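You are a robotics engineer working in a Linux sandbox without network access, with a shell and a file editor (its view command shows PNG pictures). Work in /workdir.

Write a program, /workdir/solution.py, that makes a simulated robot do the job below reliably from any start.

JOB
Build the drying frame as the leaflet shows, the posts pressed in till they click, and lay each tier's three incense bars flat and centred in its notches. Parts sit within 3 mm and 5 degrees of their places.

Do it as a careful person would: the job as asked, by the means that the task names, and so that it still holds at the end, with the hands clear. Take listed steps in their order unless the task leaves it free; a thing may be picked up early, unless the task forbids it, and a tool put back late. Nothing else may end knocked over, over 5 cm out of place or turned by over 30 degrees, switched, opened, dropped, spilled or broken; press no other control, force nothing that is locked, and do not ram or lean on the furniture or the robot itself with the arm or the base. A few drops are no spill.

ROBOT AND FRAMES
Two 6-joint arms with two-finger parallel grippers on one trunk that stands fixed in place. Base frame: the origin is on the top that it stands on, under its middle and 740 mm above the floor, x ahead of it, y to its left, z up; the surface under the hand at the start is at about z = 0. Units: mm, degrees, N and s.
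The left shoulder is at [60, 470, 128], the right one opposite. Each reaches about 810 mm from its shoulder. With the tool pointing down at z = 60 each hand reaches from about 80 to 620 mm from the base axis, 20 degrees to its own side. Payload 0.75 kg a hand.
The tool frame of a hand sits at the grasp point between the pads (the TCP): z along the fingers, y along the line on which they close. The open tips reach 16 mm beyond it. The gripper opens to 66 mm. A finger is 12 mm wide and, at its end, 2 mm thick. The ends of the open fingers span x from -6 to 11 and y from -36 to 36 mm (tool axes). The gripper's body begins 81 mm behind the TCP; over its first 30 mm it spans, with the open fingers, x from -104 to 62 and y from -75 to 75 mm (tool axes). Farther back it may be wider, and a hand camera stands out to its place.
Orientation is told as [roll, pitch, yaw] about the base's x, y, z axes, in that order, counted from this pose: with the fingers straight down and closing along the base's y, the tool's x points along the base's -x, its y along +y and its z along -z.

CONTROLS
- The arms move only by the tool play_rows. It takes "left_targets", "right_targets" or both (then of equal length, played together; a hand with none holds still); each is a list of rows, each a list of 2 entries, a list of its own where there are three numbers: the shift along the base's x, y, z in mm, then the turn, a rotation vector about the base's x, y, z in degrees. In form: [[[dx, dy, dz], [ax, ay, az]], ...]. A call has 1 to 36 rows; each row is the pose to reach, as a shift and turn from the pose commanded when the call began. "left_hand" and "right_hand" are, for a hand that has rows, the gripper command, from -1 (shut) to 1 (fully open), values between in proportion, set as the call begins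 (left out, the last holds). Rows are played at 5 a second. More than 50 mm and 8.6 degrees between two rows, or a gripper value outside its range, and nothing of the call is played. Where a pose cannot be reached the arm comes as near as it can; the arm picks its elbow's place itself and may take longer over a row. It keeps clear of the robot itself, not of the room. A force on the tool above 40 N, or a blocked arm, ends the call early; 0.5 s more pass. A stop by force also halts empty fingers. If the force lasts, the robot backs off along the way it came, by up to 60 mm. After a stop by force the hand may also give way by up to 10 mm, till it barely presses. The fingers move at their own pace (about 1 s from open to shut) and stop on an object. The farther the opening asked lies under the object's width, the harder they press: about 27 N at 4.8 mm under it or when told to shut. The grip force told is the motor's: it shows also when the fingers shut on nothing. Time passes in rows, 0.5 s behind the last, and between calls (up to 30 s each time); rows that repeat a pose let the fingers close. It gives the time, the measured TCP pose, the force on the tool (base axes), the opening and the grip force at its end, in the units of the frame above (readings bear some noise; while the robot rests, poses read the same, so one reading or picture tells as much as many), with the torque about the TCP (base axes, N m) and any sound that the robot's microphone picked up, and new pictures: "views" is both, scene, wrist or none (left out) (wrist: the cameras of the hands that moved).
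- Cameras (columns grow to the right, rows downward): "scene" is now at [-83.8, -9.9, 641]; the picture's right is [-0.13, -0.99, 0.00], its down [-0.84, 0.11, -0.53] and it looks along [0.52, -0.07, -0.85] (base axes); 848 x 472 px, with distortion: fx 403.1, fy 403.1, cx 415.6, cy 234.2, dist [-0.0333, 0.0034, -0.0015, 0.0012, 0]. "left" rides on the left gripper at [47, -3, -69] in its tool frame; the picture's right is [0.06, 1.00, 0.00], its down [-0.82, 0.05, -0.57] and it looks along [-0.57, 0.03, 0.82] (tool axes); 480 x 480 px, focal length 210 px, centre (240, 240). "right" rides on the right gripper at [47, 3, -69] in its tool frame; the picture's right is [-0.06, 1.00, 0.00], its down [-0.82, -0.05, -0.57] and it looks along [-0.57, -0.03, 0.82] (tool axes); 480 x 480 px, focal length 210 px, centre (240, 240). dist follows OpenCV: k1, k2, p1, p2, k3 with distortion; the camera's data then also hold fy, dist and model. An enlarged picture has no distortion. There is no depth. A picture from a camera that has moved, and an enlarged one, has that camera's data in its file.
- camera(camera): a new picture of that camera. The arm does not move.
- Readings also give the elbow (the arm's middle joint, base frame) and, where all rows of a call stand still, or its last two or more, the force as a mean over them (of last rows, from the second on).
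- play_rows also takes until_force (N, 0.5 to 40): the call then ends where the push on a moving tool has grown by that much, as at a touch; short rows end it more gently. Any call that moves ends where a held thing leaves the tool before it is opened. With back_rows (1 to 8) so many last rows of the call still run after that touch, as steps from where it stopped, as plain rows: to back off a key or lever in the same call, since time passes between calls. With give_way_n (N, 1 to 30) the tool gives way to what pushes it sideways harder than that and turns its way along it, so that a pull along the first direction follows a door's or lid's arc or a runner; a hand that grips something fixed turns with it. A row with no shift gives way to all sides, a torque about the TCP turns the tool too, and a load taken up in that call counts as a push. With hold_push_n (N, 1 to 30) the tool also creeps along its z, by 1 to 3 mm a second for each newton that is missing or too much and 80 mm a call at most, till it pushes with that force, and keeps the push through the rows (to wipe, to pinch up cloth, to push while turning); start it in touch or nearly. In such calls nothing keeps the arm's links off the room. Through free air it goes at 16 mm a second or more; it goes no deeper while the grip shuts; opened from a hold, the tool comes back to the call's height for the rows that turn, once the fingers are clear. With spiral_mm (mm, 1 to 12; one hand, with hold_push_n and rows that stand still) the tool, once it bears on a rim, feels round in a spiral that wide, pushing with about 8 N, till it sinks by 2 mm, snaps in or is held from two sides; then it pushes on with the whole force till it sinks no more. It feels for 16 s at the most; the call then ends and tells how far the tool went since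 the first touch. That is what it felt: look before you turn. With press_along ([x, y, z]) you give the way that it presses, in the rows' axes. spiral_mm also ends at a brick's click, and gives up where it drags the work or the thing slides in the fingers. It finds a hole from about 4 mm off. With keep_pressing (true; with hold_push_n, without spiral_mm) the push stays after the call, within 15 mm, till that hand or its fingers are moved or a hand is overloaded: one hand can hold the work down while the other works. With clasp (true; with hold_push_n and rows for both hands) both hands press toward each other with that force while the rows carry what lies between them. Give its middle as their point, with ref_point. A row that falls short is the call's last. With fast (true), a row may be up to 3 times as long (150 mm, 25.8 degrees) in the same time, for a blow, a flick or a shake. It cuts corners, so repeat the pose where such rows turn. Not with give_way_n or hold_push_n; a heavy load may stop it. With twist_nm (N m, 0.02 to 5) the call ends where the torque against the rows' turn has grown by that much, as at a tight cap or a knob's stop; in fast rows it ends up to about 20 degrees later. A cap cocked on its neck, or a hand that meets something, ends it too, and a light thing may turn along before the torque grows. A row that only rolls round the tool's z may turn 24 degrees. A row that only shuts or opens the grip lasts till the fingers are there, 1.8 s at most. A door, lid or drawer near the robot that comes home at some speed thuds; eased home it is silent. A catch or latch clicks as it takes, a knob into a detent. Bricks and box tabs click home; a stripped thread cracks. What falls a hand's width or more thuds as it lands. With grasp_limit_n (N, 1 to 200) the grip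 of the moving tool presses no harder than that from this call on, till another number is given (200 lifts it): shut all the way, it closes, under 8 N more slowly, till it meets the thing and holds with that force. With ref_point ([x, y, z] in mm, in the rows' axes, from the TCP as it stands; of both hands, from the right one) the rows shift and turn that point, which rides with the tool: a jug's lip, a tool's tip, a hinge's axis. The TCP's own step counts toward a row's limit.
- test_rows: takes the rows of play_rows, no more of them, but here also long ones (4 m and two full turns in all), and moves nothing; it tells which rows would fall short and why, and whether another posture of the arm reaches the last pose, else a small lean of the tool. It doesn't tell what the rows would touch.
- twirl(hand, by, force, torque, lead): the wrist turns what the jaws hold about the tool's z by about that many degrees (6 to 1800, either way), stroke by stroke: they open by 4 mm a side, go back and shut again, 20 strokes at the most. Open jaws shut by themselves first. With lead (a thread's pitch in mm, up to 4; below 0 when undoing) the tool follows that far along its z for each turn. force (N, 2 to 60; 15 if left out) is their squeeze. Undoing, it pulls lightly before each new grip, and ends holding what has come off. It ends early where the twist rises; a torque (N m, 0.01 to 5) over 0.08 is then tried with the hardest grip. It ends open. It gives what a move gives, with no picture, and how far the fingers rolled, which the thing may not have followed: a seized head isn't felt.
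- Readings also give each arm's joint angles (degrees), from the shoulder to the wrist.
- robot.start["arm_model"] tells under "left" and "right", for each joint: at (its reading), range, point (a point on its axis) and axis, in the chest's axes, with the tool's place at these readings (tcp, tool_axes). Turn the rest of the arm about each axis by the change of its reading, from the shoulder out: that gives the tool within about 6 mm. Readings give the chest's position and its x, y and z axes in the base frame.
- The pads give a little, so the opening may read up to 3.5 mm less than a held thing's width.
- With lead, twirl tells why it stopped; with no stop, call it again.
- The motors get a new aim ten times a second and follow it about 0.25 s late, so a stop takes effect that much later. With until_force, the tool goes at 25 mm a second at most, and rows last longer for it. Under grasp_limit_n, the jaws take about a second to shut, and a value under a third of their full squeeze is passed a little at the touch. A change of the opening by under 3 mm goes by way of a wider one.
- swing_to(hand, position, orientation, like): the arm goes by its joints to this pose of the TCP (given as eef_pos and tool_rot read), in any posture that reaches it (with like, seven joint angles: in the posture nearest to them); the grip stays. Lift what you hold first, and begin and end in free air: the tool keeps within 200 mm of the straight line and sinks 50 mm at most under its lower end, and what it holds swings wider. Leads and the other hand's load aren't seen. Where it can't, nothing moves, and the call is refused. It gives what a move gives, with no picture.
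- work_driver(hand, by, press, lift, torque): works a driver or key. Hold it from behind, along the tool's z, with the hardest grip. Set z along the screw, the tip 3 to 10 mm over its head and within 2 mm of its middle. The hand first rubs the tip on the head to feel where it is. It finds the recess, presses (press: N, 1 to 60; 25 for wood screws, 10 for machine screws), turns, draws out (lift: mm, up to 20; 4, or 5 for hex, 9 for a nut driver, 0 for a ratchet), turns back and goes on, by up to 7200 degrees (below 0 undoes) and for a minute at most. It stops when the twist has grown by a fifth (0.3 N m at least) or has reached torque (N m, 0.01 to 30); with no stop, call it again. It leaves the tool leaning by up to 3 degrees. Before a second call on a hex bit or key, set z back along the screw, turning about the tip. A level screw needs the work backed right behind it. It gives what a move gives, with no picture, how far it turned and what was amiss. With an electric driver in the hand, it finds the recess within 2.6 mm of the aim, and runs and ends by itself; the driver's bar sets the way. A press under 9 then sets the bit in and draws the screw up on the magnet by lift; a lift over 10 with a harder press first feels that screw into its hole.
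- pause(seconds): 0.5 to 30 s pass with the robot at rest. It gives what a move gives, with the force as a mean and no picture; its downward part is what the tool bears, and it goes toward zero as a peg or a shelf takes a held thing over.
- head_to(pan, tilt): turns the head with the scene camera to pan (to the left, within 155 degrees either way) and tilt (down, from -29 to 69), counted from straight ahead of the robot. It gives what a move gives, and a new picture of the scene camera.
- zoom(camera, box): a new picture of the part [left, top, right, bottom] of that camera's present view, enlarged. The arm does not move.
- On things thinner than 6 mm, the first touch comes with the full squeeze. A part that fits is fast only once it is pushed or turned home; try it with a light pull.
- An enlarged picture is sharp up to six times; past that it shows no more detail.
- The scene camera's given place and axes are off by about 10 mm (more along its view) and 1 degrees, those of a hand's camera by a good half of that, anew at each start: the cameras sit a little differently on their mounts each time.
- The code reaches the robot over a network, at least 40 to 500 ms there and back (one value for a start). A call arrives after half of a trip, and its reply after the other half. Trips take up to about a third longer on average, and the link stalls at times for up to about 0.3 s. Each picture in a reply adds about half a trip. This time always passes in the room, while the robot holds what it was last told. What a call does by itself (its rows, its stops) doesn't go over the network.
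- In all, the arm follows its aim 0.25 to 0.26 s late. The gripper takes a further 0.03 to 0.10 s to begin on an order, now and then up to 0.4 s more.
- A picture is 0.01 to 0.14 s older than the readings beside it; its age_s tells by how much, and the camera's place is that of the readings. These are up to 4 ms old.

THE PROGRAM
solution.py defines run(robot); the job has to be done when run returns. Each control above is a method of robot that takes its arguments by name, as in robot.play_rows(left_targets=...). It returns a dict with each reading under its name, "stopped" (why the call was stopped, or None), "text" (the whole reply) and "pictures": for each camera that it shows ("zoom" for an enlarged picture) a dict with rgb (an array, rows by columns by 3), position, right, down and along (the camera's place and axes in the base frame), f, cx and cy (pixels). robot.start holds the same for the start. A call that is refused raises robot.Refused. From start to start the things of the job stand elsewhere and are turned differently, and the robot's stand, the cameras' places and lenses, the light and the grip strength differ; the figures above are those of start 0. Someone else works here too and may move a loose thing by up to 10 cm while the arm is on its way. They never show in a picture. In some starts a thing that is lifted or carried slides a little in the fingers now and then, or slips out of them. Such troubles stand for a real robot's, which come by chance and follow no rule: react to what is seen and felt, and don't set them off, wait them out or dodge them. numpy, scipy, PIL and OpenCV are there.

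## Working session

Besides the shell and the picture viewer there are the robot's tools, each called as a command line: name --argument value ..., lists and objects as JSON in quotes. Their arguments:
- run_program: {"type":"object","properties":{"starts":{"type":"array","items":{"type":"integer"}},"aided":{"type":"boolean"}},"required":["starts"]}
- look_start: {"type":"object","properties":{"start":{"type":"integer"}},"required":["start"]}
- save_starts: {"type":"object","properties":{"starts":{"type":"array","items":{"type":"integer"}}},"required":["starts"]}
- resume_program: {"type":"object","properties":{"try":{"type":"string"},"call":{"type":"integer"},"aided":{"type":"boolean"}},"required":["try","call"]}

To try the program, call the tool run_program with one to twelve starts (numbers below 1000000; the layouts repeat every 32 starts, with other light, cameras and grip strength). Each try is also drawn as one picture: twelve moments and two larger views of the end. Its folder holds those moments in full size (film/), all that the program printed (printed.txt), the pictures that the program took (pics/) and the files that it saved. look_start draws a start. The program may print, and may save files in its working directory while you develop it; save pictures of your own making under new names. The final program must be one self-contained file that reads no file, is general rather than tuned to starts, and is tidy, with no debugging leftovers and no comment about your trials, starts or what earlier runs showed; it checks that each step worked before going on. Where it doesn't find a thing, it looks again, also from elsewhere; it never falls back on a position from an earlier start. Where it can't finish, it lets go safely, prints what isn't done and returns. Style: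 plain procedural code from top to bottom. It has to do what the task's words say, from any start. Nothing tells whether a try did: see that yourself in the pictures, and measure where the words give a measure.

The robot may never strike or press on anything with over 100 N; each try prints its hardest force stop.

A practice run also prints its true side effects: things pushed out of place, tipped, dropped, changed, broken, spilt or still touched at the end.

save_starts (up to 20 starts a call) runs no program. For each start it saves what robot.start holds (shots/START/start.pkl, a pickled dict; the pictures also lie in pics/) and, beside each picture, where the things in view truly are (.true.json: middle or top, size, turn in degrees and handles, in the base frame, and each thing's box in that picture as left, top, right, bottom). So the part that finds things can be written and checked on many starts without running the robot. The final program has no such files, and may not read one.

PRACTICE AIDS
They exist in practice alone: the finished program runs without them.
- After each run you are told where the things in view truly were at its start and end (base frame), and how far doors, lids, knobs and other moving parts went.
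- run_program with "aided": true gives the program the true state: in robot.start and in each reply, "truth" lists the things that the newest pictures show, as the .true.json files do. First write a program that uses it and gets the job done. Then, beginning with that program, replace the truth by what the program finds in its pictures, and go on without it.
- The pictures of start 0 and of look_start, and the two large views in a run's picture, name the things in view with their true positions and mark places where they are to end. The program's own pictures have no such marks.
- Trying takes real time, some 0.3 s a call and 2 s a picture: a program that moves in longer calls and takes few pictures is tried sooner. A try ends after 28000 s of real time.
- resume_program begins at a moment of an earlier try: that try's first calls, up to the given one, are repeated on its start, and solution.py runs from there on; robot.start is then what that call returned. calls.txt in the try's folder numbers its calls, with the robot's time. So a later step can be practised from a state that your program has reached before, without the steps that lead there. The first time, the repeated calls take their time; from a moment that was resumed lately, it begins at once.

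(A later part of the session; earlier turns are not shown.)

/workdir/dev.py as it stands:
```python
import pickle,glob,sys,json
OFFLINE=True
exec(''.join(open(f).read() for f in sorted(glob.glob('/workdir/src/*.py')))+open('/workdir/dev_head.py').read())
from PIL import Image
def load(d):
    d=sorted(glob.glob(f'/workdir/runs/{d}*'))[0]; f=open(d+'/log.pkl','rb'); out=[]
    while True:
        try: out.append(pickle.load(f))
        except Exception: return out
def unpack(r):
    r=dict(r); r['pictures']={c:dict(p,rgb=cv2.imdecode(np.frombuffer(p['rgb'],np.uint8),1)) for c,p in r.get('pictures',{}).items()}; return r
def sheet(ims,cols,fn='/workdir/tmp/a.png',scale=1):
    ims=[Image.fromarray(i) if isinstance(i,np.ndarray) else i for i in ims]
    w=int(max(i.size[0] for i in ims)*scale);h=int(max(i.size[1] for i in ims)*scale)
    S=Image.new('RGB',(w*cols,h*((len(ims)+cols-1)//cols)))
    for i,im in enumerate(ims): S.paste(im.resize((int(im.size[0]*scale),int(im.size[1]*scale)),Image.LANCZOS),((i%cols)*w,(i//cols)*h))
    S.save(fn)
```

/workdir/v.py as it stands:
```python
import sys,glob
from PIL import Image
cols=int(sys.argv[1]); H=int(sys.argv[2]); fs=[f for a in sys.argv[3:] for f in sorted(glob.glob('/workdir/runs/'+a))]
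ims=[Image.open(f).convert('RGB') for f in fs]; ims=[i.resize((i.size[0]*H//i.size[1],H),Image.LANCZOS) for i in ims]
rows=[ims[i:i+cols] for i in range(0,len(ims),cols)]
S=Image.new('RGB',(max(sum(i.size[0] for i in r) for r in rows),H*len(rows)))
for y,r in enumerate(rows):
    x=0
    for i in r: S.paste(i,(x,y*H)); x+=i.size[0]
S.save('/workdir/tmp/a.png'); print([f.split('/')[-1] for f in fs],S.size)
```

run_program --starts '[6,7,8,9,10,11,12,13,14,15,16,17]'

```text
start 6: the program ran to its end; ended at 2114 s after 577 calls; force stops 0; side effects: none; picture: runs/018_start6/film.png
truly, at the start (base frame, mm): drying frame base middle [420.0, -48.0, 12.0], turned -81.0 degrees; notched rail middle [395.0, 143.0, 14.0], turned -17.0 degrees; notched rail middle [412.0, -222.0, 14.0], turned -1.0 degrees; fresh pine bar middle [120.0, 110.0, 6.0], turned -104.0 degrees; fresh pine bar middle [217.0, 153.0, 6.0], turned 67.0 degrees; fresh pine bar middle [286.0, 177.0, 6.0], turned -87.0 degrees; notched rail middle [635.0, 306.0, 14.0], turned 100.0 degrees; notched rail middle [497.0, -344.0, 14.0], turned -93.0 degrees; fresh rose bar middle [199.0, -61.0, 6.0], turned -90.0 degrees; fresh rose bar middle [237.0, -31.0, 6.0], turned -91.0 degrees; fresh rose bar middle [280.0, -60.0, 6.0], turned -88.0 degrees; notched rail middle [422.0, 242.0, 14.0], turned 7.0 degrees; notched rail middle [397.0, -327.0, 14.0], turned 92.0 degrees; fresh sandalwood bar middle [192.0, -281.0, 6.0], turned 94.0 degrees; fresh sandalwood bar middle [237.0, -222.0, 6.0], turned -91.0 degrees; fresh sandalwood bar middle [277.0, -275.0, 6.0], turned 92.0 degrees
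truly, at the end (base frame, mm): drying frame base middle [421.0, -48.0, 12.0], turned -81.0 degrees; notched rail middle [412.0, 11.0, 66.0], turned -171.0 degrees; notched rail middle [430.0, -107.0, 66.0], turned 9.0 degrees; fresh pine bar middle [421.0, -48.0, 45.0], turned -81.0 degrees; fresh pine bar middle [387.0, -53.0, 45.0], turned 99.0 degrees; fresh pine bar middle [455.0, -44.0, 45.0], turned 99.0 degrees; notched rail middle [412.0, 10.0, 94.0], turned -171.0 degrees; notched rail middle [430.0, -107.0, 38.0], turned -171.0 degrees; fresh rose bar middle [453.0, -43.0, 73.0], turned -81.0 degrees; fresh rose bar middle [422.0, -49.0, 73.0], turned -81.0 degrees; fresh rose bar middle [388.0, -53.0, 73.0], turned 99.0 degrees; notched rail middle [430.0, -107.0, 94.0], turned 9.0 degrees; notched rail middle [412.0, 10.0, 38.0], turned -171.0 degrees; fresh sandalwood bar middle [387.0, -54.0, 101.0], turned -81.0 degrees; fresh sandalwood bar middle [422.0, -52.0, 101.0], turned 99.0 degrees; fresh sandalwood bar middle [454.0, -43.0, 101.0], turned 98.0 degrees
The frame is built and filled.

start 7: the program ran to its end; ended at 1873 s after 516 calls; force stops 0; side effects: none; picture: runs/018_start7/film.png
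truly, at the start (base frame, mm): drying frame base middle [379.0, -57.0, 12.0], turned -88.0 degrees; notched rail middle [407.0, 415.0, 14.0], turned -63.0 degrees; notched rail middle [360.0, -190.0, 14.0], turned 0.0 degrees; fresh pine bar middle [48.0, 229.0, 6.0], turned 16.0 degrees; fresh pine bar middle [192.0, 212.0, 6.0], turned -90.0 degrees; fresh pine bar middle [245.0, 177.0, 6.0], turned 99.0 degrees; notched rail middle [363.0, 151.0, 14.0], turned 21.0 degrees; notched rail middle [302.0, -331.0, 14.0], turned -91.0 degrees; fresh rose bar middle [103.0, -71.0, 6.0], turned -109.0 degrees; fresh rose bar middle [181.0, -37.0, 6.0], turned -95.0 degrees; fresh rose bar middle [230.0, -71.0, 6.0], turned -85.0 degrees; notched rail middle [269.0, 366.0, 14.0], turned -5.0 degrees; notched rail middle [528.0, -328.0, 14.0], turned -153.0 degrees; fresh sandalwood bar middle [103.0, -267.0, 6.0], turned 51.0 degrees; fresh sandalwood bar middle [195.0, -275.0, 6.0], turned -87.0 degrees; fresh sandalwood bar middle [364.0, -345.0, 6.0], turned 108.0 degrees
truly, at the end (base frame, mm): drying frame base middle [380.0, -57.0, 12.0], turned -88.0 degrees; notched rail middle [377.0, 2.0, 94.0], turned 2.0 degrees; notched rail middle [381.0, -117.0, 94.0], turned 2.0 degrees; fresh pine bar middle [346.0, -59.0, 45.0], turned -88.0 degrees; fresh pine bar middle [379.0, -58.0, 45.0], turned 92.0 degrees; fresh pine bar middle [413.0, -56.0, 45.0], turned -89.0 degrees; notched rail middle [378.0, 2.0, 66.0], turned -178.0 degrees; notched rail middle [381.0, -117.0, 38.0], turned -179.0 degrees; fresh rose bar middle [345.0, -58.0, 73.0], turned -88.0 degrees; fresh rose bar middle [379.0, -58.0, 73.0], turned 92.0 degrees; fresh rose bar middle [414.0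, -56.0, 73.0], turned 92.0 degrees; notched rail middle [378.0, 2.0, 38.0], turned -178.0 degrees; notched rail middle [382.0, -117.0, 66.0], turned -178.0 degrees; fresh sandalwood bar middle [380.0, -56.0, 101.0], turned -89.0 degrees; fresh sandalwood bar middle [347.0, -58.0, 101.0], turned -88.0 degrees; fresh sandalwood bar middle [413.0, -55.0, 101.0], turned 92.0 degrees
The frame is built and filled.

start 8: the program ran to its end; ended at 2076 s after 618 calls; force stops 0; side effects: none; picture: runs/018_start8/film.png
truly, at the start (base frame, mm): drying frame base middle [411.0, -45.0, 12.0], turned -90.0 degrees; notched rail middle [421.0, 84.0, 14.0], turned 0.0 degrees; notched rail middle [410.0, -186.0, 14.0], turned 4.0 degrees; fresh pine bar middle [328.0, 383.0, 6.0], turned 176.0 degrees; fresh pine bar middle [199.0, 162.0, 6.0], turned -80.0 degrees; fresh pine bar middle [276.0, 181.0, 6.0], turned -75.0 degrees; notched rail middle [415.0, 126.0, 14.0], turned -2.0 degrees; notched rail middle [378.0, -234.0, 14.0], turned -3.0 degrees; fresh rose bar middle [200.0, -63.0, 6.0], turned -95.0 degrees; fresh rose bar middle [247.0, -40.0, 6.0], turned -86.0 degrees; fresh rose bar middle [286.0, -73.0, 6.0], turned 92.0 degrees; notched rail middle [403.0, 175.0, 14.0], turned 6.0 degrees; notched rail middle [423.0, -350.0, 14.0], turned -40.0 degrees; fresh sandalwood bar middle [73.0, -132.0, 6.0], turned -71.0 degrees; fresh sandalwood bar middle [256.0, -287.0, 6.0], turned -104.0 degrees; fresh sandalwood bar middle [191.0, -314.0, 6.0], turned 84.0 degrees
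truly, at the end (base frame, mm): drying frame base middle [412.0, -46.0, 12.0], turned -90.0 degrees; notched rail middle [412.0, -106.0, 94.0], turned 0.0 degrees; notched rail middle [412.0, -105.0, 66.0], turned 180.0 degrees; fresh pine bar middle [413.0, -46.0, 45.0], turned -90.0 degrees; fresh pine bar middle [447.0, -45.0, 45.0], turned -90.0 degrees; fresh pine bar middle [380.0, -47.0, 45.0], turned 90.0 degrees; notched rail middle [412.0, 14.0, 94.0], turned 0.0 degrees; notched rail middle [412.0, 14.0, 66.0], turned 180.0 degrees; fresh rose bar middle [411.0, -46.0, 73.0], turned 90.0 degrees; fresh rose bar middle [379.0, -45.0, 73.0], turned -90.0 degrees; fresh rose bar middle [447.0, -46.0, 73.0], turned -90.0 degrees; notched rail middle [413.0, 14.0, 38.0], turned 180.0 degrees; notched rail middle [413.0, -105.0, 38.0], turned 0.0 degrees; fresh sandalwood bar middle [412.0, -46.0, 101.0], turned -91.0 degrees; fresh sandalwood bar middle [447.0, -46.0, 101.0], turned 90.0 degrees; fresh sandalwood bar middle [379.0, -46.0, 101.0], turned -90.0 degrees
The frame is built and filled.

start 9: the simulator could not run this start; take another

start 10: the program ran to its end; ended at 2202 s after 671 calls; force stops 0; side effects: none; picture: runs/018_start10/film.png
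truly, at the start (base frame, mm): drying frame base middle [407.0, -24.0, 12.0], turned -93.0 degrees; notched rail middle [106.0, 117.0, 14.0], turned 121.0 degrees; notched rail middle [436.0, -233.0, 14.0], turned 174.0 degrees; fresh pine bar middle [397.0, 206.0, 6.0], turned 173.0 degrees; fresh pine bar middle [248.0, 185.0, 6.0], turned -88.0 degrees; fresh pine bar middle [286.0, 164.0, 6.0], turned -87.0 degrees; notched rail middle [429.0, 132.0, 14.0], turned -12.0 degrees; notched rail middle [534.0, -340.0, 14.0], turned -5.0 degrees; fresh rose bar middle [191.0, -72.0, 6.0], turned -95.0 degrees; fresh rose bar middle [234.0, -10.0, 6.0], turned -86.0 degrees; fresh rose bar middle [283.0, -46.0, 6.0], turned -94.0 degrees; notched rail middle [144.0, 311.0, 14.0], turned 15.0 degrees; notched rail middle [392.0, -281.0, 14.0], turned 1.0 degrees; fresh sandalwood bar middle [242.0, -231.0, 6.0], turned 88.0 degrees; fresh sandalwood bar middle [41.0, -162.0, 6.0], turned -138.0 degrees; fresh sandalwood bar middle [281.0, -267.0, 6.0], turned -93.0 degrees
truly, at the end (base frame, mm): drying frame base middle [406.0, -25.0, 12.0], turned -93.0 degrees; notched rail middle [404.0, -85.0, 38.0], turned -3.0 degrees; notched rail middle [409.0, 35.0, 94.0], turned 177.0 degrees; fresh pine bar middle [407.0, -25.0, 45.0], turned -93.0 degrees; fresh pine bar middle [373.0, -23.0, 45.0], turned 87.0 degrees; fresh pine bar middle [440.0, -27.0, 45.0], turned 87.0 degrees; notched rail middle [410.0, 34.0, 66.0], turned -3.0 degrees; notched rail middle [404.0, -85.0, 66.0], turned -3.0 degrees; fresh rose bar middle [408.0, -26.0, 73.0], turned 87.0 degrees; fresh rose bar middle [374.0, -23.0, 73.0], turned 87.0 degrees; fresh rose bar middle [441.0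, -26.0, 73.0], turned 87.0 degrees; notched rail middle [410.0, 34.0, 38.0], turned 177.0 degrees; notched rail middle [404.0, -85.0, 94.0], turned -3.0 degrees; fresh sandalwood bar middle [407.0, -24.0, 101.0], turned 87.0 degrees; fresh sandalwood bar middle [373.0, -24.0, 101.0], turned 87.0 degrees; fresh sandalwood bar middle [441.0, -25.0, 101.0], turned 87.0 degrees
The frame is built and filled.

start 11: the simulator could not run this start; take another

start 12: the program ran to its end; ended at 2008 s after 552 calls; force stops 0; side effects: none; picture: runs/018_start12/film.png
truly, at the start (base frame, mm): drying frame base middle [403.0, -34.0, 12.0], turned -88.0 degrees; notched rail middle [386.0, 148.0, 14.0], turned -12.0 degrees; notched rail middle [384.0, -185.0, 14.0], turned 6.0 degrees; fresh pine bar middle [146.0, 123.0, 6.0], turned -79.0 degrees; fresh pine bar middle [217.0, 160.0, 6.0], turned -99.0 degrees; fresh pine bar middle [285.0, 166.0, 6.0], turned -90.0 degrees; notched rail middle [442.0, 359.0, 14.0], turned 34.0 degrees; notched rail middle [403.0, -234.0, 14.0], turned 0.0 degrees; fresh rose bar middle [202.0, -96.0, 6.0], turned -89.0 degrees; fresh rose bar middle [242.0, -63.0, 6.0], turned -97.0 degrees; fresh rose bar middle [285.0, -28.0, 6.0], turned -92.0 degrees; notched rail middle [410.0, 204.0, 14.0], turned 0.0 degrees; notched rail middle [426.0, -329.0, 14.0], turned -7.0 degrees; fresh sandalwood bar middle [61.0, -177.0, 6.0], turned 96.0 degrees; fresh sandalwood bar middle [252.0, -254.0, 6.0], turned -87.0 degrees; fresh sandalwood bar middle [287.0, -245.0, 6.0], turned -90.0 degrees
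truly, at the end (base frame, mm): drying frame base middle [402.0, -34.0, 12.0], turned -88.0 degrees; notched rail middle [400.0, 26.0, 66.0], turned -178.0 degrees; notched rail middle [404.0, -94.0, 94.0], turned -178.0 degrees; fresh pine bar middle [403.0, -34.0, 45.0], turned -88.0 degrees; fresh pine bar middle [369.0, -36.0, 45.0], turned -88.0 degrees; fresh pine bar middle [436.0, -32.0, 45.0], turned 92.0 degrees; notched rail middle [400.0, 26.0, 38.0], turned 2.0 degrees; notched rail middle [404.0, -94.0, 66.0], turned -178.0 degrees; fresh rose bar middle [403.0, -33.0, 73.0], turned 92.0 degrees; fresh rose bar middle [436.0, -33.0, 73.0], turned -88.0 degrees; fresh rose bar middle [370.0, -34.0, 73.0], turned 92.0 degrees; notched rail middle [400.0, 26.0, 94.0], turned -178.0 degrees; notched rail middle [405.0, -94.0, 38.0], turned 2.0 degrees; fresh sandalwood bar middle [368.0, -35.0, 101.0], turned 92.0 degrees; fresh sandalwood bar middle [403.0, -34.0, 101.0], turned -88.0 degrees; fresh sandalwood bar middle [437.0, -32.0, 101.0], turned 92.0 degrees
The frame is built and filled.

start 13: the program did not end by itself; ended at 117 s after 42 calls; force stops 0; side effects: none; picture: runs/018_start13/film.png
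truly, at the start (base frame, mm): drying frame base middle [432.0, -72.0, 12.0], turned -90.0 degrees; notched rail middle [567.0, 273.0, 14.0], turned -68.0 degrees; notched rail middle [459.0, -393.0, 14.0], turned -13.0 degrees; fresh pine bar middle [431.0, 81.0, 6.0], turned 8.0 degrees; fresh pine bar middle [181.0, 156.0, 6.0], turned -103.0 degrees; fresh pine bar middle [424.0, 367.0, 6.0], turned 163.0 degrees; notched rail middle [353.0, 148.0, 14.0], turned 4.0 degrees; notched rail middle [432.0, -222.0, 14.0], turned -8.0 degrees; fresh rose bar middle [192.0, -74.0, 6.0], turned -91.0 degrees; fresh rose bar middle [119.0, -135.0, 6.0], turned 101.0 degrees; fresh rose bar middle [302.0, -19.0, 6.0], turned -94.0 degrees; notched rail middle [396.0, 209.0, 14.0], turned 0.0 degrees; notched rail middle [421.0, -297.0, 14.0], turned 167.0 degrees; fresh sandalwood bar middle [252.0, -374.0, 6.0], turned 89.0 degrees; fresh sandalwood bar middle [255.0, -47.0, 6.0], turned -84.0 degrees; fresh sandalwood bar middle [314.0, -288.0, 6.0], turned -95.0 degrees
truly, at the end (base frame, mm): drying frame base middle [432.0, -72.0, 12.0], turned -90.0 degrees; notched rail middle [567.0, 273.0, 14.0], turned -68.0 degrees; notched rail middle [459.0, -393.0, 14.0], turned -13.0 degrees; fresh pine bar middle [431.0, 81.0, 6.0], turned 8.0 degrees; fresh pine bar middle [181.0, 156.0, 6.0], turned -103.0 degrees; fresh pine bar middle [424.0, 367.0, 6.0], turned 163.0 degrees; notched rail middle [353.0, 148.0, 14.0], turned 4.0 degrees; notched rail middle [432.0, -222.0, 14.0], turned -8.0 degrees; fresh rose bar middle [192.0, -74.0, 6.0], turned -91.0 degrees; fresh rose bar middle [119.0, -135.0, 6.0], turned 101.0 degrees; fresh rose bar middle [302.0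, -19.0, 6.0], turned -94.0 degrees; notched rail middle [396.0, 209.0, 14.0], turned 0.0 degrees; notched rail middle [421.0, -297.0, 14.0], turned 167.0 degrees; fresh sandalwood bar middle [252.0, -374.0, 6.0], turned 89.0 degrees; fresh sandalwood bar middle [255.0, -47.0, 6.0], turned -84.0 degrees; fresh sandalwood bar middle [314.0, -288.0, 6.0], turned -95.0 degrees

start 14: the program ran to its end; ended at 2056 s after 543 calls; force stops 0; side effects: none; picture: runs/018_start14/film.png
truly, at the start (base frame, mm): drying frame base middle [409.0, -76.0, 12.0], turned -91.0 degrees; notched rail middle [406.0, 67.0, 14.0], turned 0.0 degrees; notched rail middle [471.0, -393.0, 14.0], turned -95.0 degrees; fresh pine bar middle [280.0, 216.0, 6.0], turned -98.0 degrees; fresh pine bar middle [123.0, 46.0, 6.0], turned 118.0 degrees; fresh pine bar middle [162.0, 291.0, 6.0], turned 110.0 degrees; notched rail middle [401.0, 155.0, 14.0], turned -2.0 degrees; notched rail middle [406.0, -213.0, 14.0], turned -2.0 degrees; fresh rose bar middle [194.0, -43.0, 6.0], turned -88.0 degrees; fresh rose bar middle [228.0, -41.0, 6.0], turned -91.0 degrees; fresh rose bar middle [275.0, -83.0, 6.0], turned -101.0 degrees; notched rail middle [405.0, 208.0, 14.0], turned -1.0 degrees; notched rail middle [391.0, -327.0, 14.0], turned -107.0 degrees; fresh sandalwood bar middle [189.0, -229.0, 6.0], turned -76.0 degrees; fresh sandalwood bar middle [75.0, -195.0, 6.0], turned -119.0 degrees; fresh sandalwood bar middle [274.0, -313.0, 6.0], turned -70.0 degrees
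truly, at the end (base frame, mm): drying frame base middle [409.0, -75.0, 12.0], turned -91.0 degrees; notched rail middle [408.0, -134.0, 94.0], turned -1.0 degrees; notched rail middle [410.0, -15.0, 38.0], turned -2.0 degrees; fresh pine bar middle [374.0, -75.0, 45.0], turned -91.0 degrees; fresh pine bar middle [409.0, -74.0, 45.0], turned 89.0 degrees; fresh pine bar middle [443.0, -76.0, 45.0], turned 89.0 degrees; notched rail middle [411.0, -16.0, 94.0], turned -1.0 degrees; notched rail middle [407.0, -134.0, 66.0], turned -1.0 degrees; fresh rose bar middle [443.0, -75.0, 73.0], turned 89.0 degrees; fresh rose bar middle [376.0, -73.0, 73.0], turned -92.0 degrees; fresh rose bar middle [408.0, -75.0, 73.0], turned -92.0 degrees; notched rail middle [411.0, -16.0, 66.0], turned 179.0 degrees; notched rail middle [407.0, -135.0, 38.0], turned 178.0 degrees; fresh sandalwood bar middle [444.0, -76.0, 101.0], turned -91.0 degrees; fresh sandalwood bar middle [409.0, -74.0, 101.0], turned 89.0 degrees; fresh sandalwood bar middle [375.0, -74.0, 101.0], turned 88.0 degrees
Mishap: the rail is not where it was
The frame is built and filled.

start 15: the program ran to its end; ended at 1821 s after 532 calls; force stops 0; side effects: none; picture: runs/018_start15/film.png
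truly, at the start (base frame, mm): drying frame base middle [362.0, -10.0, 12.0], turned -86.0 degrees; notched rail middle [348.0, 127.0, 14.0], turned 3.0 degrees; notched rail middle [388.0, -326.0, 14.0], turned -146.0 degrees; fresh pine bar middle [48.0, 201.0, 6.0], turned 49.0 degrees; fresh pine bar middle [428.0, 430.0, 6.0], turned -26.0 degrees; fresh pine bar middle [226.0, 224.0, 6.0], turned -96.0 degrees; notched rail middle [359.0, 198.0, 14.0], turned 4.0 degrees; notched rail middle [340.0, -175.0, 14.0], turned 21.0 degrees; fresh rose bar middle [108.0, -5.0, 6.0], turned -118.0 degrees; fresh rose bar middle [191.0, 16.0, 6.0], turned -89.0 degrees; fresh rose bar middle [239.0, 3.0, 6.0], turned -92.0 degrees; notched rail middle [395.0, 256.0, 14.0], turned 0.0 degrees; notched rail middle [347.0, -245.0, 14.0], turned -3.0 degrees; fresh sandalwood bar middle [187.0, -283.0, 6.0], turned -100.0 degrees; fresh sandalwood bar middle [-4.0, -149.0, 6.0], turned -121.0 degrees; fresh sandalwood bar middle [231.0, -178.0, 6.0], turned -90.0 degrees
truly, at the end (base frame, mm): drying frame base middle [362.0, -10.0, 12.0], turned -86.0 degrees; notched rail middle [358.0, 49.0, 94.0], turned -176.0 degrees; notched rail middle [366.0, -70.0, 38.0], turned -176.0 degrees; fresh pine bar middle [361.0, -9.0, 45.0], turned 94.0 degrees; fresh pine bar middle [396.0, -8.0, 45.0], turned -85.0 degrees; fresh pine bar middle [328.0, -13.0, 45.0], turned 94.0 degrees; notched rail middle [357.0, 49.0, 38.0], turned -176.0 degrees; notched rail middle [367.0, -70.0, 66.0], turned -176.0 degrees; fresh rose bar middle [398.0, -8.0, 73.0], turned -85.0 degrees; fresh rose bar middle [364.0, -10.0, 73.0], turned 94.0 degrees; fresh rose bar middle [329.0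, -13.0, 73.0], turned 94.0 degrees; notched rail middle [358.0, 49.0, 66.0], turned 4.0 degrees; notched rail middle [367.0, -70.0, 94.0], turned 4.0 degrees; fresh sandalwood bar middle [398.0, -9.0, 101.0], turned 94.0 degrees; fresh sandalwood bar middle [363.0, -10.0, 101.0], turned -86.0 degrees; fresh sandalwood bar middle [329.0, -13.0, 101.0], turned -85.0 degrees
The frame is built and filled.

start 16: the simulator could not run this start; take another

start 17: the simulator could not run this start; take another
```

```bash
cd /workdir; ls runs | grep 018; for s in 6 7 8 9 10 11 12 13 14 15 16 17; do echo "== $s"; grep -hE "MISHAP|STOPPED|REFUSED|real|Traceback|Error|SOUND [^s]" runs/018_start$s/dbg.txt 2>/dev/null | cut -c1-160; tail -1 runs/018_start$s/dbg.txt 2>/dev/null | cut -c1-100; done; tail -3 runs/018_start13/printed.txt; tail -3 runs/018_start13/calls.txt; free -m
```

```text
018_start10
018_start11
018_start12
018_start13
018_start14
018_start15
018_start16
018_start17
018_start6
018_start7
018_start8
018_start9
== 6
[577 2113.0] real 3942.68 cpu 292.24
[577 2113.0] real 3942.68 cpu 292.24
== 7
[516 1871.5] real 3640.87 cpu 280.94
[516 1871.5] real 3640.87 cpu 280.94
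== 8
[618 2074.9] real 3955.83 cpu 295.94
[618 2074.9] real 3955.83 cpu 295.94
== 9
[39 118.1] eye right False [-0.41 -0.09 -0.49  0.15  0.1  -0.01] [0.94] [177.]
== 10
[671 2201.1] real 4131.57 cpu 324.44
[671 2201.1] real 4131.57 cpu 324.44
== 11
[36 104.3] eye right False [ 0.64 -0.36  0.12 -0.48 -0.21 -0.06] [0.99] [196.]
== 12
[552 2006.8] real 3754.91 cpu 275.92
[552 2006.8] real 3754.91 cpu 275.92
== 13
[39 109.3] eye right False [ 3.72  1.78 -3.76  0.36 -0.24 -0.24] [0.72] [181.]
== 14
[166 689.1] MISHAP the rail is not where it was
[543 2054.2] real 3738.75 cpu 275.85
[543 2054.2] real 3738.75 cpu 275.85
== 15
[532 1820.3] real 3594.86 cpu 278.58
[532 1820.3] real 3594.86 cpu 278.58
== 16
[46 140.6] eye right False [ 2.26  0.76 -7.92 -0.07  0.1  -0.16] [0.95] [170.]
== 17
[33 113.8] eye right True [-0.2   0.04 -0.54  0.    0.03  0.05] [0.95] [64.]
40 115.2 s play_rows
41 116.5 s play_rows
42 117.3 s play_rows
               total        used        free      shared  buff/cache   available
Mem:            3984         365        3397          13         450        3619
Swap:              0           0           0
```

```bash
cd /workdir; tail -62 runs/018_start6/dbg.txt | grep -v "settle\|load\|frame \[.*\] \[[0-9.]*\]$" | cut -c1-250; ls runs/018_start6 | grep -v "^v0\|^w0"; cat shots/0/*/000_scene.true.json 2>/dev/null | head -30 || ls shots/0
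```

```text
[522 1924.4] placed yellow [ 0.11  0.79 -0.    0.01  0.01 -0.26] [0.81] [112.] 0.81 1.00
[522 1924.4] plan yellow right 1.98 [ 231.83 -221.2     5.5 ] [ 7.5  0.  12.5] [ 0.  0. -1.] 39.00 True [ 0.   0.  88.5]
[525 1938.1] look yellow [ 0.55 -2.21  0.05 -0.   -0.    0.13] [0.95] [107.] 0.95 0.96
[527 1946.2] down [ 0.9   0.84 -0.22]
[529 1951.5] shut 14.00 11.00 [ 0.78  0.89  0.07  0.17 -0.09 -0.31]
[533 1966.0] aim frame [ 0.1  -1.52 -0.66  0.8   0.18  0.2 ] [0.78 0.69] [572. 348.] held [ 0.19  0.37  0.76  0.49  0.25 -0.02] [0.66 0.8 ] [110.  95.]
[537 1978.0] aim frame [-0.31 -2.07 -0.37  0.39  0.2   0.14] [0.77 0.6 ] [559. 353.] held [-0.1   0.02 -0.15  0.49 -0.29  0.07] [0.83 0.79] [110.  97.]
[538 1987.3] entered [-1.3  -1.23 -1.55] [-2.0, -2.0, -0.5]
[539 1990.2] seated [-0.38  0.06  5.6 ] [-4.2, -2.8, -1.1] False
[542 1995.5] aim frame [-0.09 -2.1  -0.51  0.52  0.01  0.2 ] [0.79 0.62] [572. 368.] held [-0.02 -0.01 -0.27  0.49  0.   -0.22] [0.65 0.88] [115.  96.]
[545 2005.4] aim frame [-0.21 -2.09 -0.39  0.44  0.01  0.09] [0.8  0.56] [559. 360.] held [-0.14  0.05  0.02  0.35 -0.04  0.04] [0.82 0.85] [115.  96.]
[546 2014.6] entered [ 0.8   0.63 -1.67] [1.4, 3.1, 0.4]
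[547 2017.7] seated [0.74 0.67 1.62] [1.0, 1.1, 1.6] False
[552 2030.8] placed yellow [-0.27  0.44 -0.    0.01  0.01 -0.54] [0.85] [110.] 0.85 1.00
[552 2030.8] placed yellow [-0.04  0.28 -0.01  0.01  0.01 -0.31] [0.85] [111.] 0.85 1.00
[552 2030.8] placed yellow [-3.25 -0.08 -0.    0.01  0.   -0.15] [0.82] [110.] 0.82 1.00
[553 2030.8] placed yellow [-0.3   0.44 -0.    0.01  0.01 -0.54] [0.85] [110.] 0.85 1.00
[553 2030.8] placed yellow [-0.01  0.28 -0.    0.01  0.01 -0.3 ] [0.84] [111.] 0.84 1.00
[553 2030.8] plan yellow right 4.64 [415.47 -45.78 100.5 ] [ 7.5  0.  12.5] [ 0.  0. -1.] 29.00 True [ 0.   0.  88.5]
[556 2046.9] look yellow [ 0.   -1.68  0.08 -0.01  0.    0.28] [0.92] [111.] 0.92 1.00
[558 2054.4] down [ 0.12  0.42 -1.9 ]
[560 2059.5] shut 13.60 10.90 [-1.05 -0.33 -1.38 -0.13  0.19  0.1 ]
[564 2068.0] aim frame [ 0.08 -1.84 -0.67  0.65  0.04  0.23] [0.81 0.67] [573. 334.] held [ 0.95  0.29  0.86  0.43  0.6  -0.21] [0.63 0.87] [110.  98.]
[568 2081.5] aim frame [-0.34 -2.22  0.05  0.33  0.14  0.12] [0.8  0.54] [563. 292.] held [ 0.07  0.04  0.46  0.32 -0.26  0.08] [0.75 0.83] [109. 100.]
[571 2096.8] entered [-0.09  0.84 -3.2 ] [3.0, 2.6, 0.0]
[572 2099.5] seated [ 0.78 -0.01  1.75] [1.5, 1.9, 1.0] False
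[577 2113.0] placed yellow [-0.27  0.49 -0.    0.01  0.01 -0.54] [0.85] [110.] 0.85 1.00
[577 2113.0] placed yellow [ 0.02  0.33 -0.    0.01  0.01 -0.3 ] [0.84] [111.] 0.84 1.00
[577 2113.0] placed yellow [0.01 0.86 0.   0.01 0.   0.07] [0.82] [112.] 0.82 1.00
[577 2113.0] real 3942.68 cpu 292.24
calls.txt
dbg.txt
film
film.png
log.pkl
pics
printed.txt
solution.py
{"time_s": 0.0, "things": [{"name": "drying frame base", "centre": [423.0, -32.0, 12.0], "size": [200.0, 172.0, 24.0], "yaw": -84.0, "tilt": 0, "foot_top_z": [0.0, 24.0], "box": [339, 144, 454, 233]}, {"name": "notched rail", "centre": [643.0, 349.0, 14.0], "size": [148.0, 22.0, 28.0], "yaw": 27.0, "tilt": 0, "foot_top_z": [0.0, 28.0], "box": [207, 117, 237, 155]}, {"name": "notched rail", "centre": [448.0, -185.0, 14.0], "size": [148.0, 22.0, 28.0], "yaw": 9.0, "tilt": 0, "foot_top_z": [0.0, 28.0], "box": [448, 139, 485, 201]}, {"name": "fresh pine bar", "centre": [224.0, 165.0, 6.0], "size": [165.0, 15.0, 11.0], "yaw": -75.0, "tilt": 0, "foot_top_z": [0.0, 11.0], "box": [248, 268, 341, 309]}, {"name": "fresh pine bar", "centre": [154.0, 282.0, 6.0], "size": [165.0, 15.0, 11.0], "yaw": -93.0, "tilt": 0, "foot_top_z": [0.0, 11.0], "box": [173, 326, 274, 344]}, {"name": "fresh pine bar", "centre": [289.0, 158.0, 6.0], "size": [165.0, 15.0, 11.0], "yaw": -100.0, "tilt": 0, "foot_top_z": [0.0, 11.0], "box": [255, 250, 344, 262]}, {"name": "notched rail", "centre": [401.0, 122.0, 14.0], "size": [148.0, 22.0, 28.0], "yaw": -10.0, "tilt": 0, "foot_top_z": [0.0, 28.0], "box": [304, 169, 330, 238]}, {"name": "notched rail", "centre": [391.0, -238.0, 14.0], "size": [148.0, 22.0, 28.0], "yaw": 1.0, "tilt": 0, "foot_top_z": [0.0, 28.0], "box": [483, 155, 513, 222]}, {"name": "fresh rose bar", "centre": [158.0, -51.0, 6.0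], "size": [165.0, 15.0, 11.0], "yaw": -79.0, "tilt": 0, "foot_top_z": [0.0, 11.0], "box": [374, 290, 467, 327]}, {"name": "fresh rose bar", "centre": [81.0, -190.0, 6.0], "size": [165.0, 15.0, 11.0], "yaw": -23.0, "tilt": 0, "foot_top_z": [0.0, 11.0], "box": [500, 294, 523, 392]}, {"name": "fresh rose bar", "centre": [242.0, -60.0, 6.0], "size": [165.0, 15.0, 11.0], "yaw": -75.0, "tilt": 0, "foot_top_z": [0.0, 11.0], "box": [377, 245, 462, 284]}, {"name": "notched rail", "centre": [467.0, 212.0, 14.0], "size": [148.0, 22.0, 28.0], "yaw": -1.0, "tilt": 0, "foot_top_z": [0.0, 28.0], "box": [264, 150, 284, 215]}, {"name": "notched rail", "centre": [409.0, -308.0, 14.0], "size": [148.0, 22.0, 28.0], "yaw": 0.0, "tilt": 0, "foot_top_z": [0.0, 28.0], "box": [512, 145, 546, 210]}, {"name": "fresh sandalwood bar", "centre": [550.0, -397.0, 6.0], "size": [165.0, 15.0, 11.0], "yaw": 5.0, "tilt": 0, "foot_top_z": [0.0, 11.0], "box": [532, 103, 565, 154]}, {"name": "fresh sandalwood bar", "centre": [255.0, -287.0, 6.0], "size": [165.0, 15.0, 11.0], "yaw": -89.0, "tilt": 0, "foot_top_z": [0.0, 11.0], "box": [497, 234, 581, 254]}, {"name": "fresh sandalwood bar", "centre": [287.0, -245.0, 6.0], "size": [165.0, 15.0, 11.0], "yaw": -90.0, "tilt": 0, "foot_top_z": [0.0, 11.0], "box": [471, 223, 555, 241]}]}
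```

```bash
cd /workdir; python3 v.py 2 620 '018_start6/v0552*' '018_start6/v0577*' '018_start6/v0568*'
```

```text
['v0552_placed0.jpg', 'v0577_placed0.jpg', 'v0568_aim0.jpg', 'v0568_aim1.jpg'] (2212, 1240)
```

View /workdir/tmp/a.png

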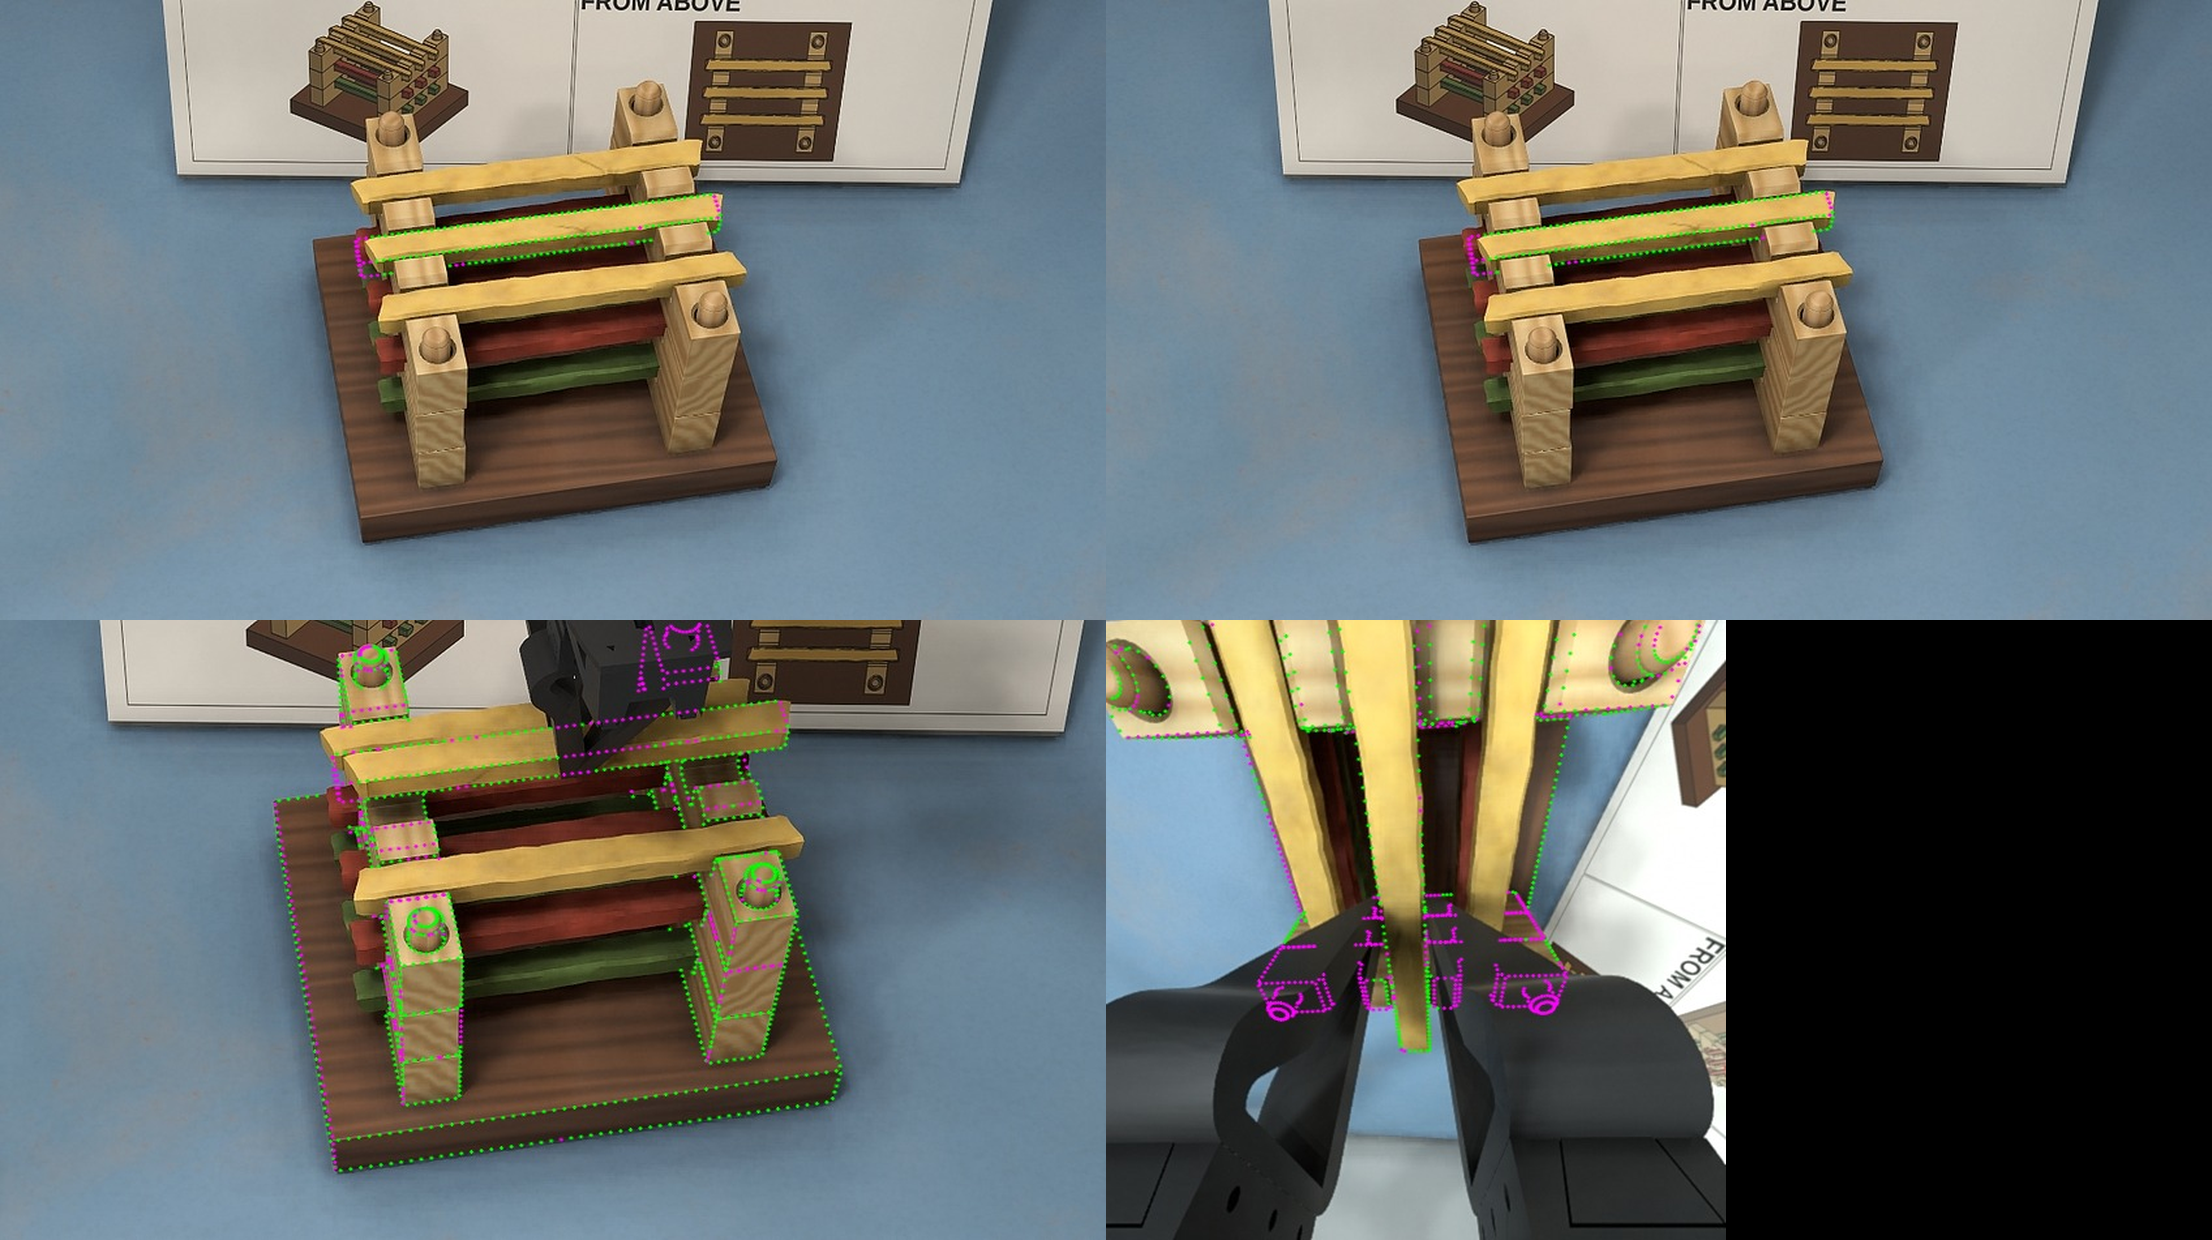

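```bash
cd /workdir; cat t24.py | head -40; cat runs/018_start6/printed.txt | head; ls runs/018_start6/pics | head -5; ls runs/018_start6/film; cat runs/018_start6/pics/$(ls runs/018_start6/pics | grep json | tail -1) | head -c 600
```

```text
exec(open('dev.py').read())
import time
KN={'base':'base','rail':'rail','pine':'green','rose':'red','sandal':'yellow','holder':'holder','post':'post'}
def truth_world(s):
    world.reading=pickle.load(open(f'shots/{s}/start.pkl','rb')); world.things=[]; world.balance={}; world.scene_error=np.eye(4)
    world.arms=[new_arm(n) for n in SIDES]
    for arm in world.arms:
        arm.mount=built_mount(arm); arm.rest=joints_for(arm, shift(290, 400 * SIDES[arm.name], 275) @ DOWN)
    seen=[]
    for f in glob.glob(f'shots/{s}/pics/*.true.json'):
        for x in json.load(open(f))['things']:
            if (x['name'],x['centre']) in seen: continue
            seen.append((x['name'],x['centre']))
            k=[b for n,b in KN.items() if n in x['name']]
            if not k: print('??',x); continue
            k=k[0]; P=shift(*x['centre'][:2],SHAPES[k].size[2]/2)@turn('z',x['yaw']+(90 if k=='base' else 0))
            if k=='post': P=shift(*x['centre'])@STANDING
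            add_thing(k,P)
    world.base=things_of('base')[0]; world.base.pose=shift(*world.base.pose[:3, 3]) @ turn("z", (heading(world.base.pose) + 90) % 180 - 90)
    p=world.reading['pictures']['scene']; v=make_view('scene',p,told_pose(p),np.zeros(6)); find_table(v)
    world.far=max(world.far,world.base.pose[0,3]+320); world.leaflet=(world.base.pose[0,3]+115,world.base.pose[1,3]-220,world.base.pose[1,3]+220); world.right=-600
    global dbg
    add_thing('holder',pickle.load(open(f'shots/{s%32}/holder.pkl','rb')))
    for h in things_of('holder'):
        for seat in HOLDER_SEATS: add_thing('post',h.pose@seat)
    return v

def lean_of(T): return round(np.degrees(np.arccos(-T[2,2])))
if __name__=='__main__':
  for s in map(int,sys.argv[1:]):
    v=truth_world(s); t=time.time(); out=[]
    for kind,tier in [('post',0)]+[(k,t_) for t_,c in enumerate(TIERS) for k in ('rail',c)]:
        slots=slots_of(kind,tier); out.append('|')
        while slots:
            things=[x for x in things_of(kind) if x.slot is None]
            if not things: break
            try:
                p=plan_move(things,slots[:1] if kind=='post' else slots); th,sl=p.thing,p.goal; out.append(f'{p.arm.name[0].upper()}{p.cost:.0f}/{lean_of(p.pose@p.grip)}')
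                if not p.in_frame: out[-1]+='>'; th.pose=sl; continue
            except Trouble:
The frame is built and filled.
000_left.json
000_left.png
000_right.json
000_right.png
000_scene.json
00_0s.png
01_45s.png
02_96s.png
03_253s.png
04_365s.png
05_520s.png
06_721s.png
07_1000s.png
08_1301s.png
09_1616s.png
10_1894s.png
11_2114s.png
{"position": [-91.4, 0.0, 633.5], "right": [0.0006, -1.0, 0.0], "down": [-0.8987, -0.0005, -0.4385], "along": [0.4385, 0.0003, -0.8987], "f": 1235.8, "cx": 345.0, "cy": 564.6, "age_s": 0.036}
```

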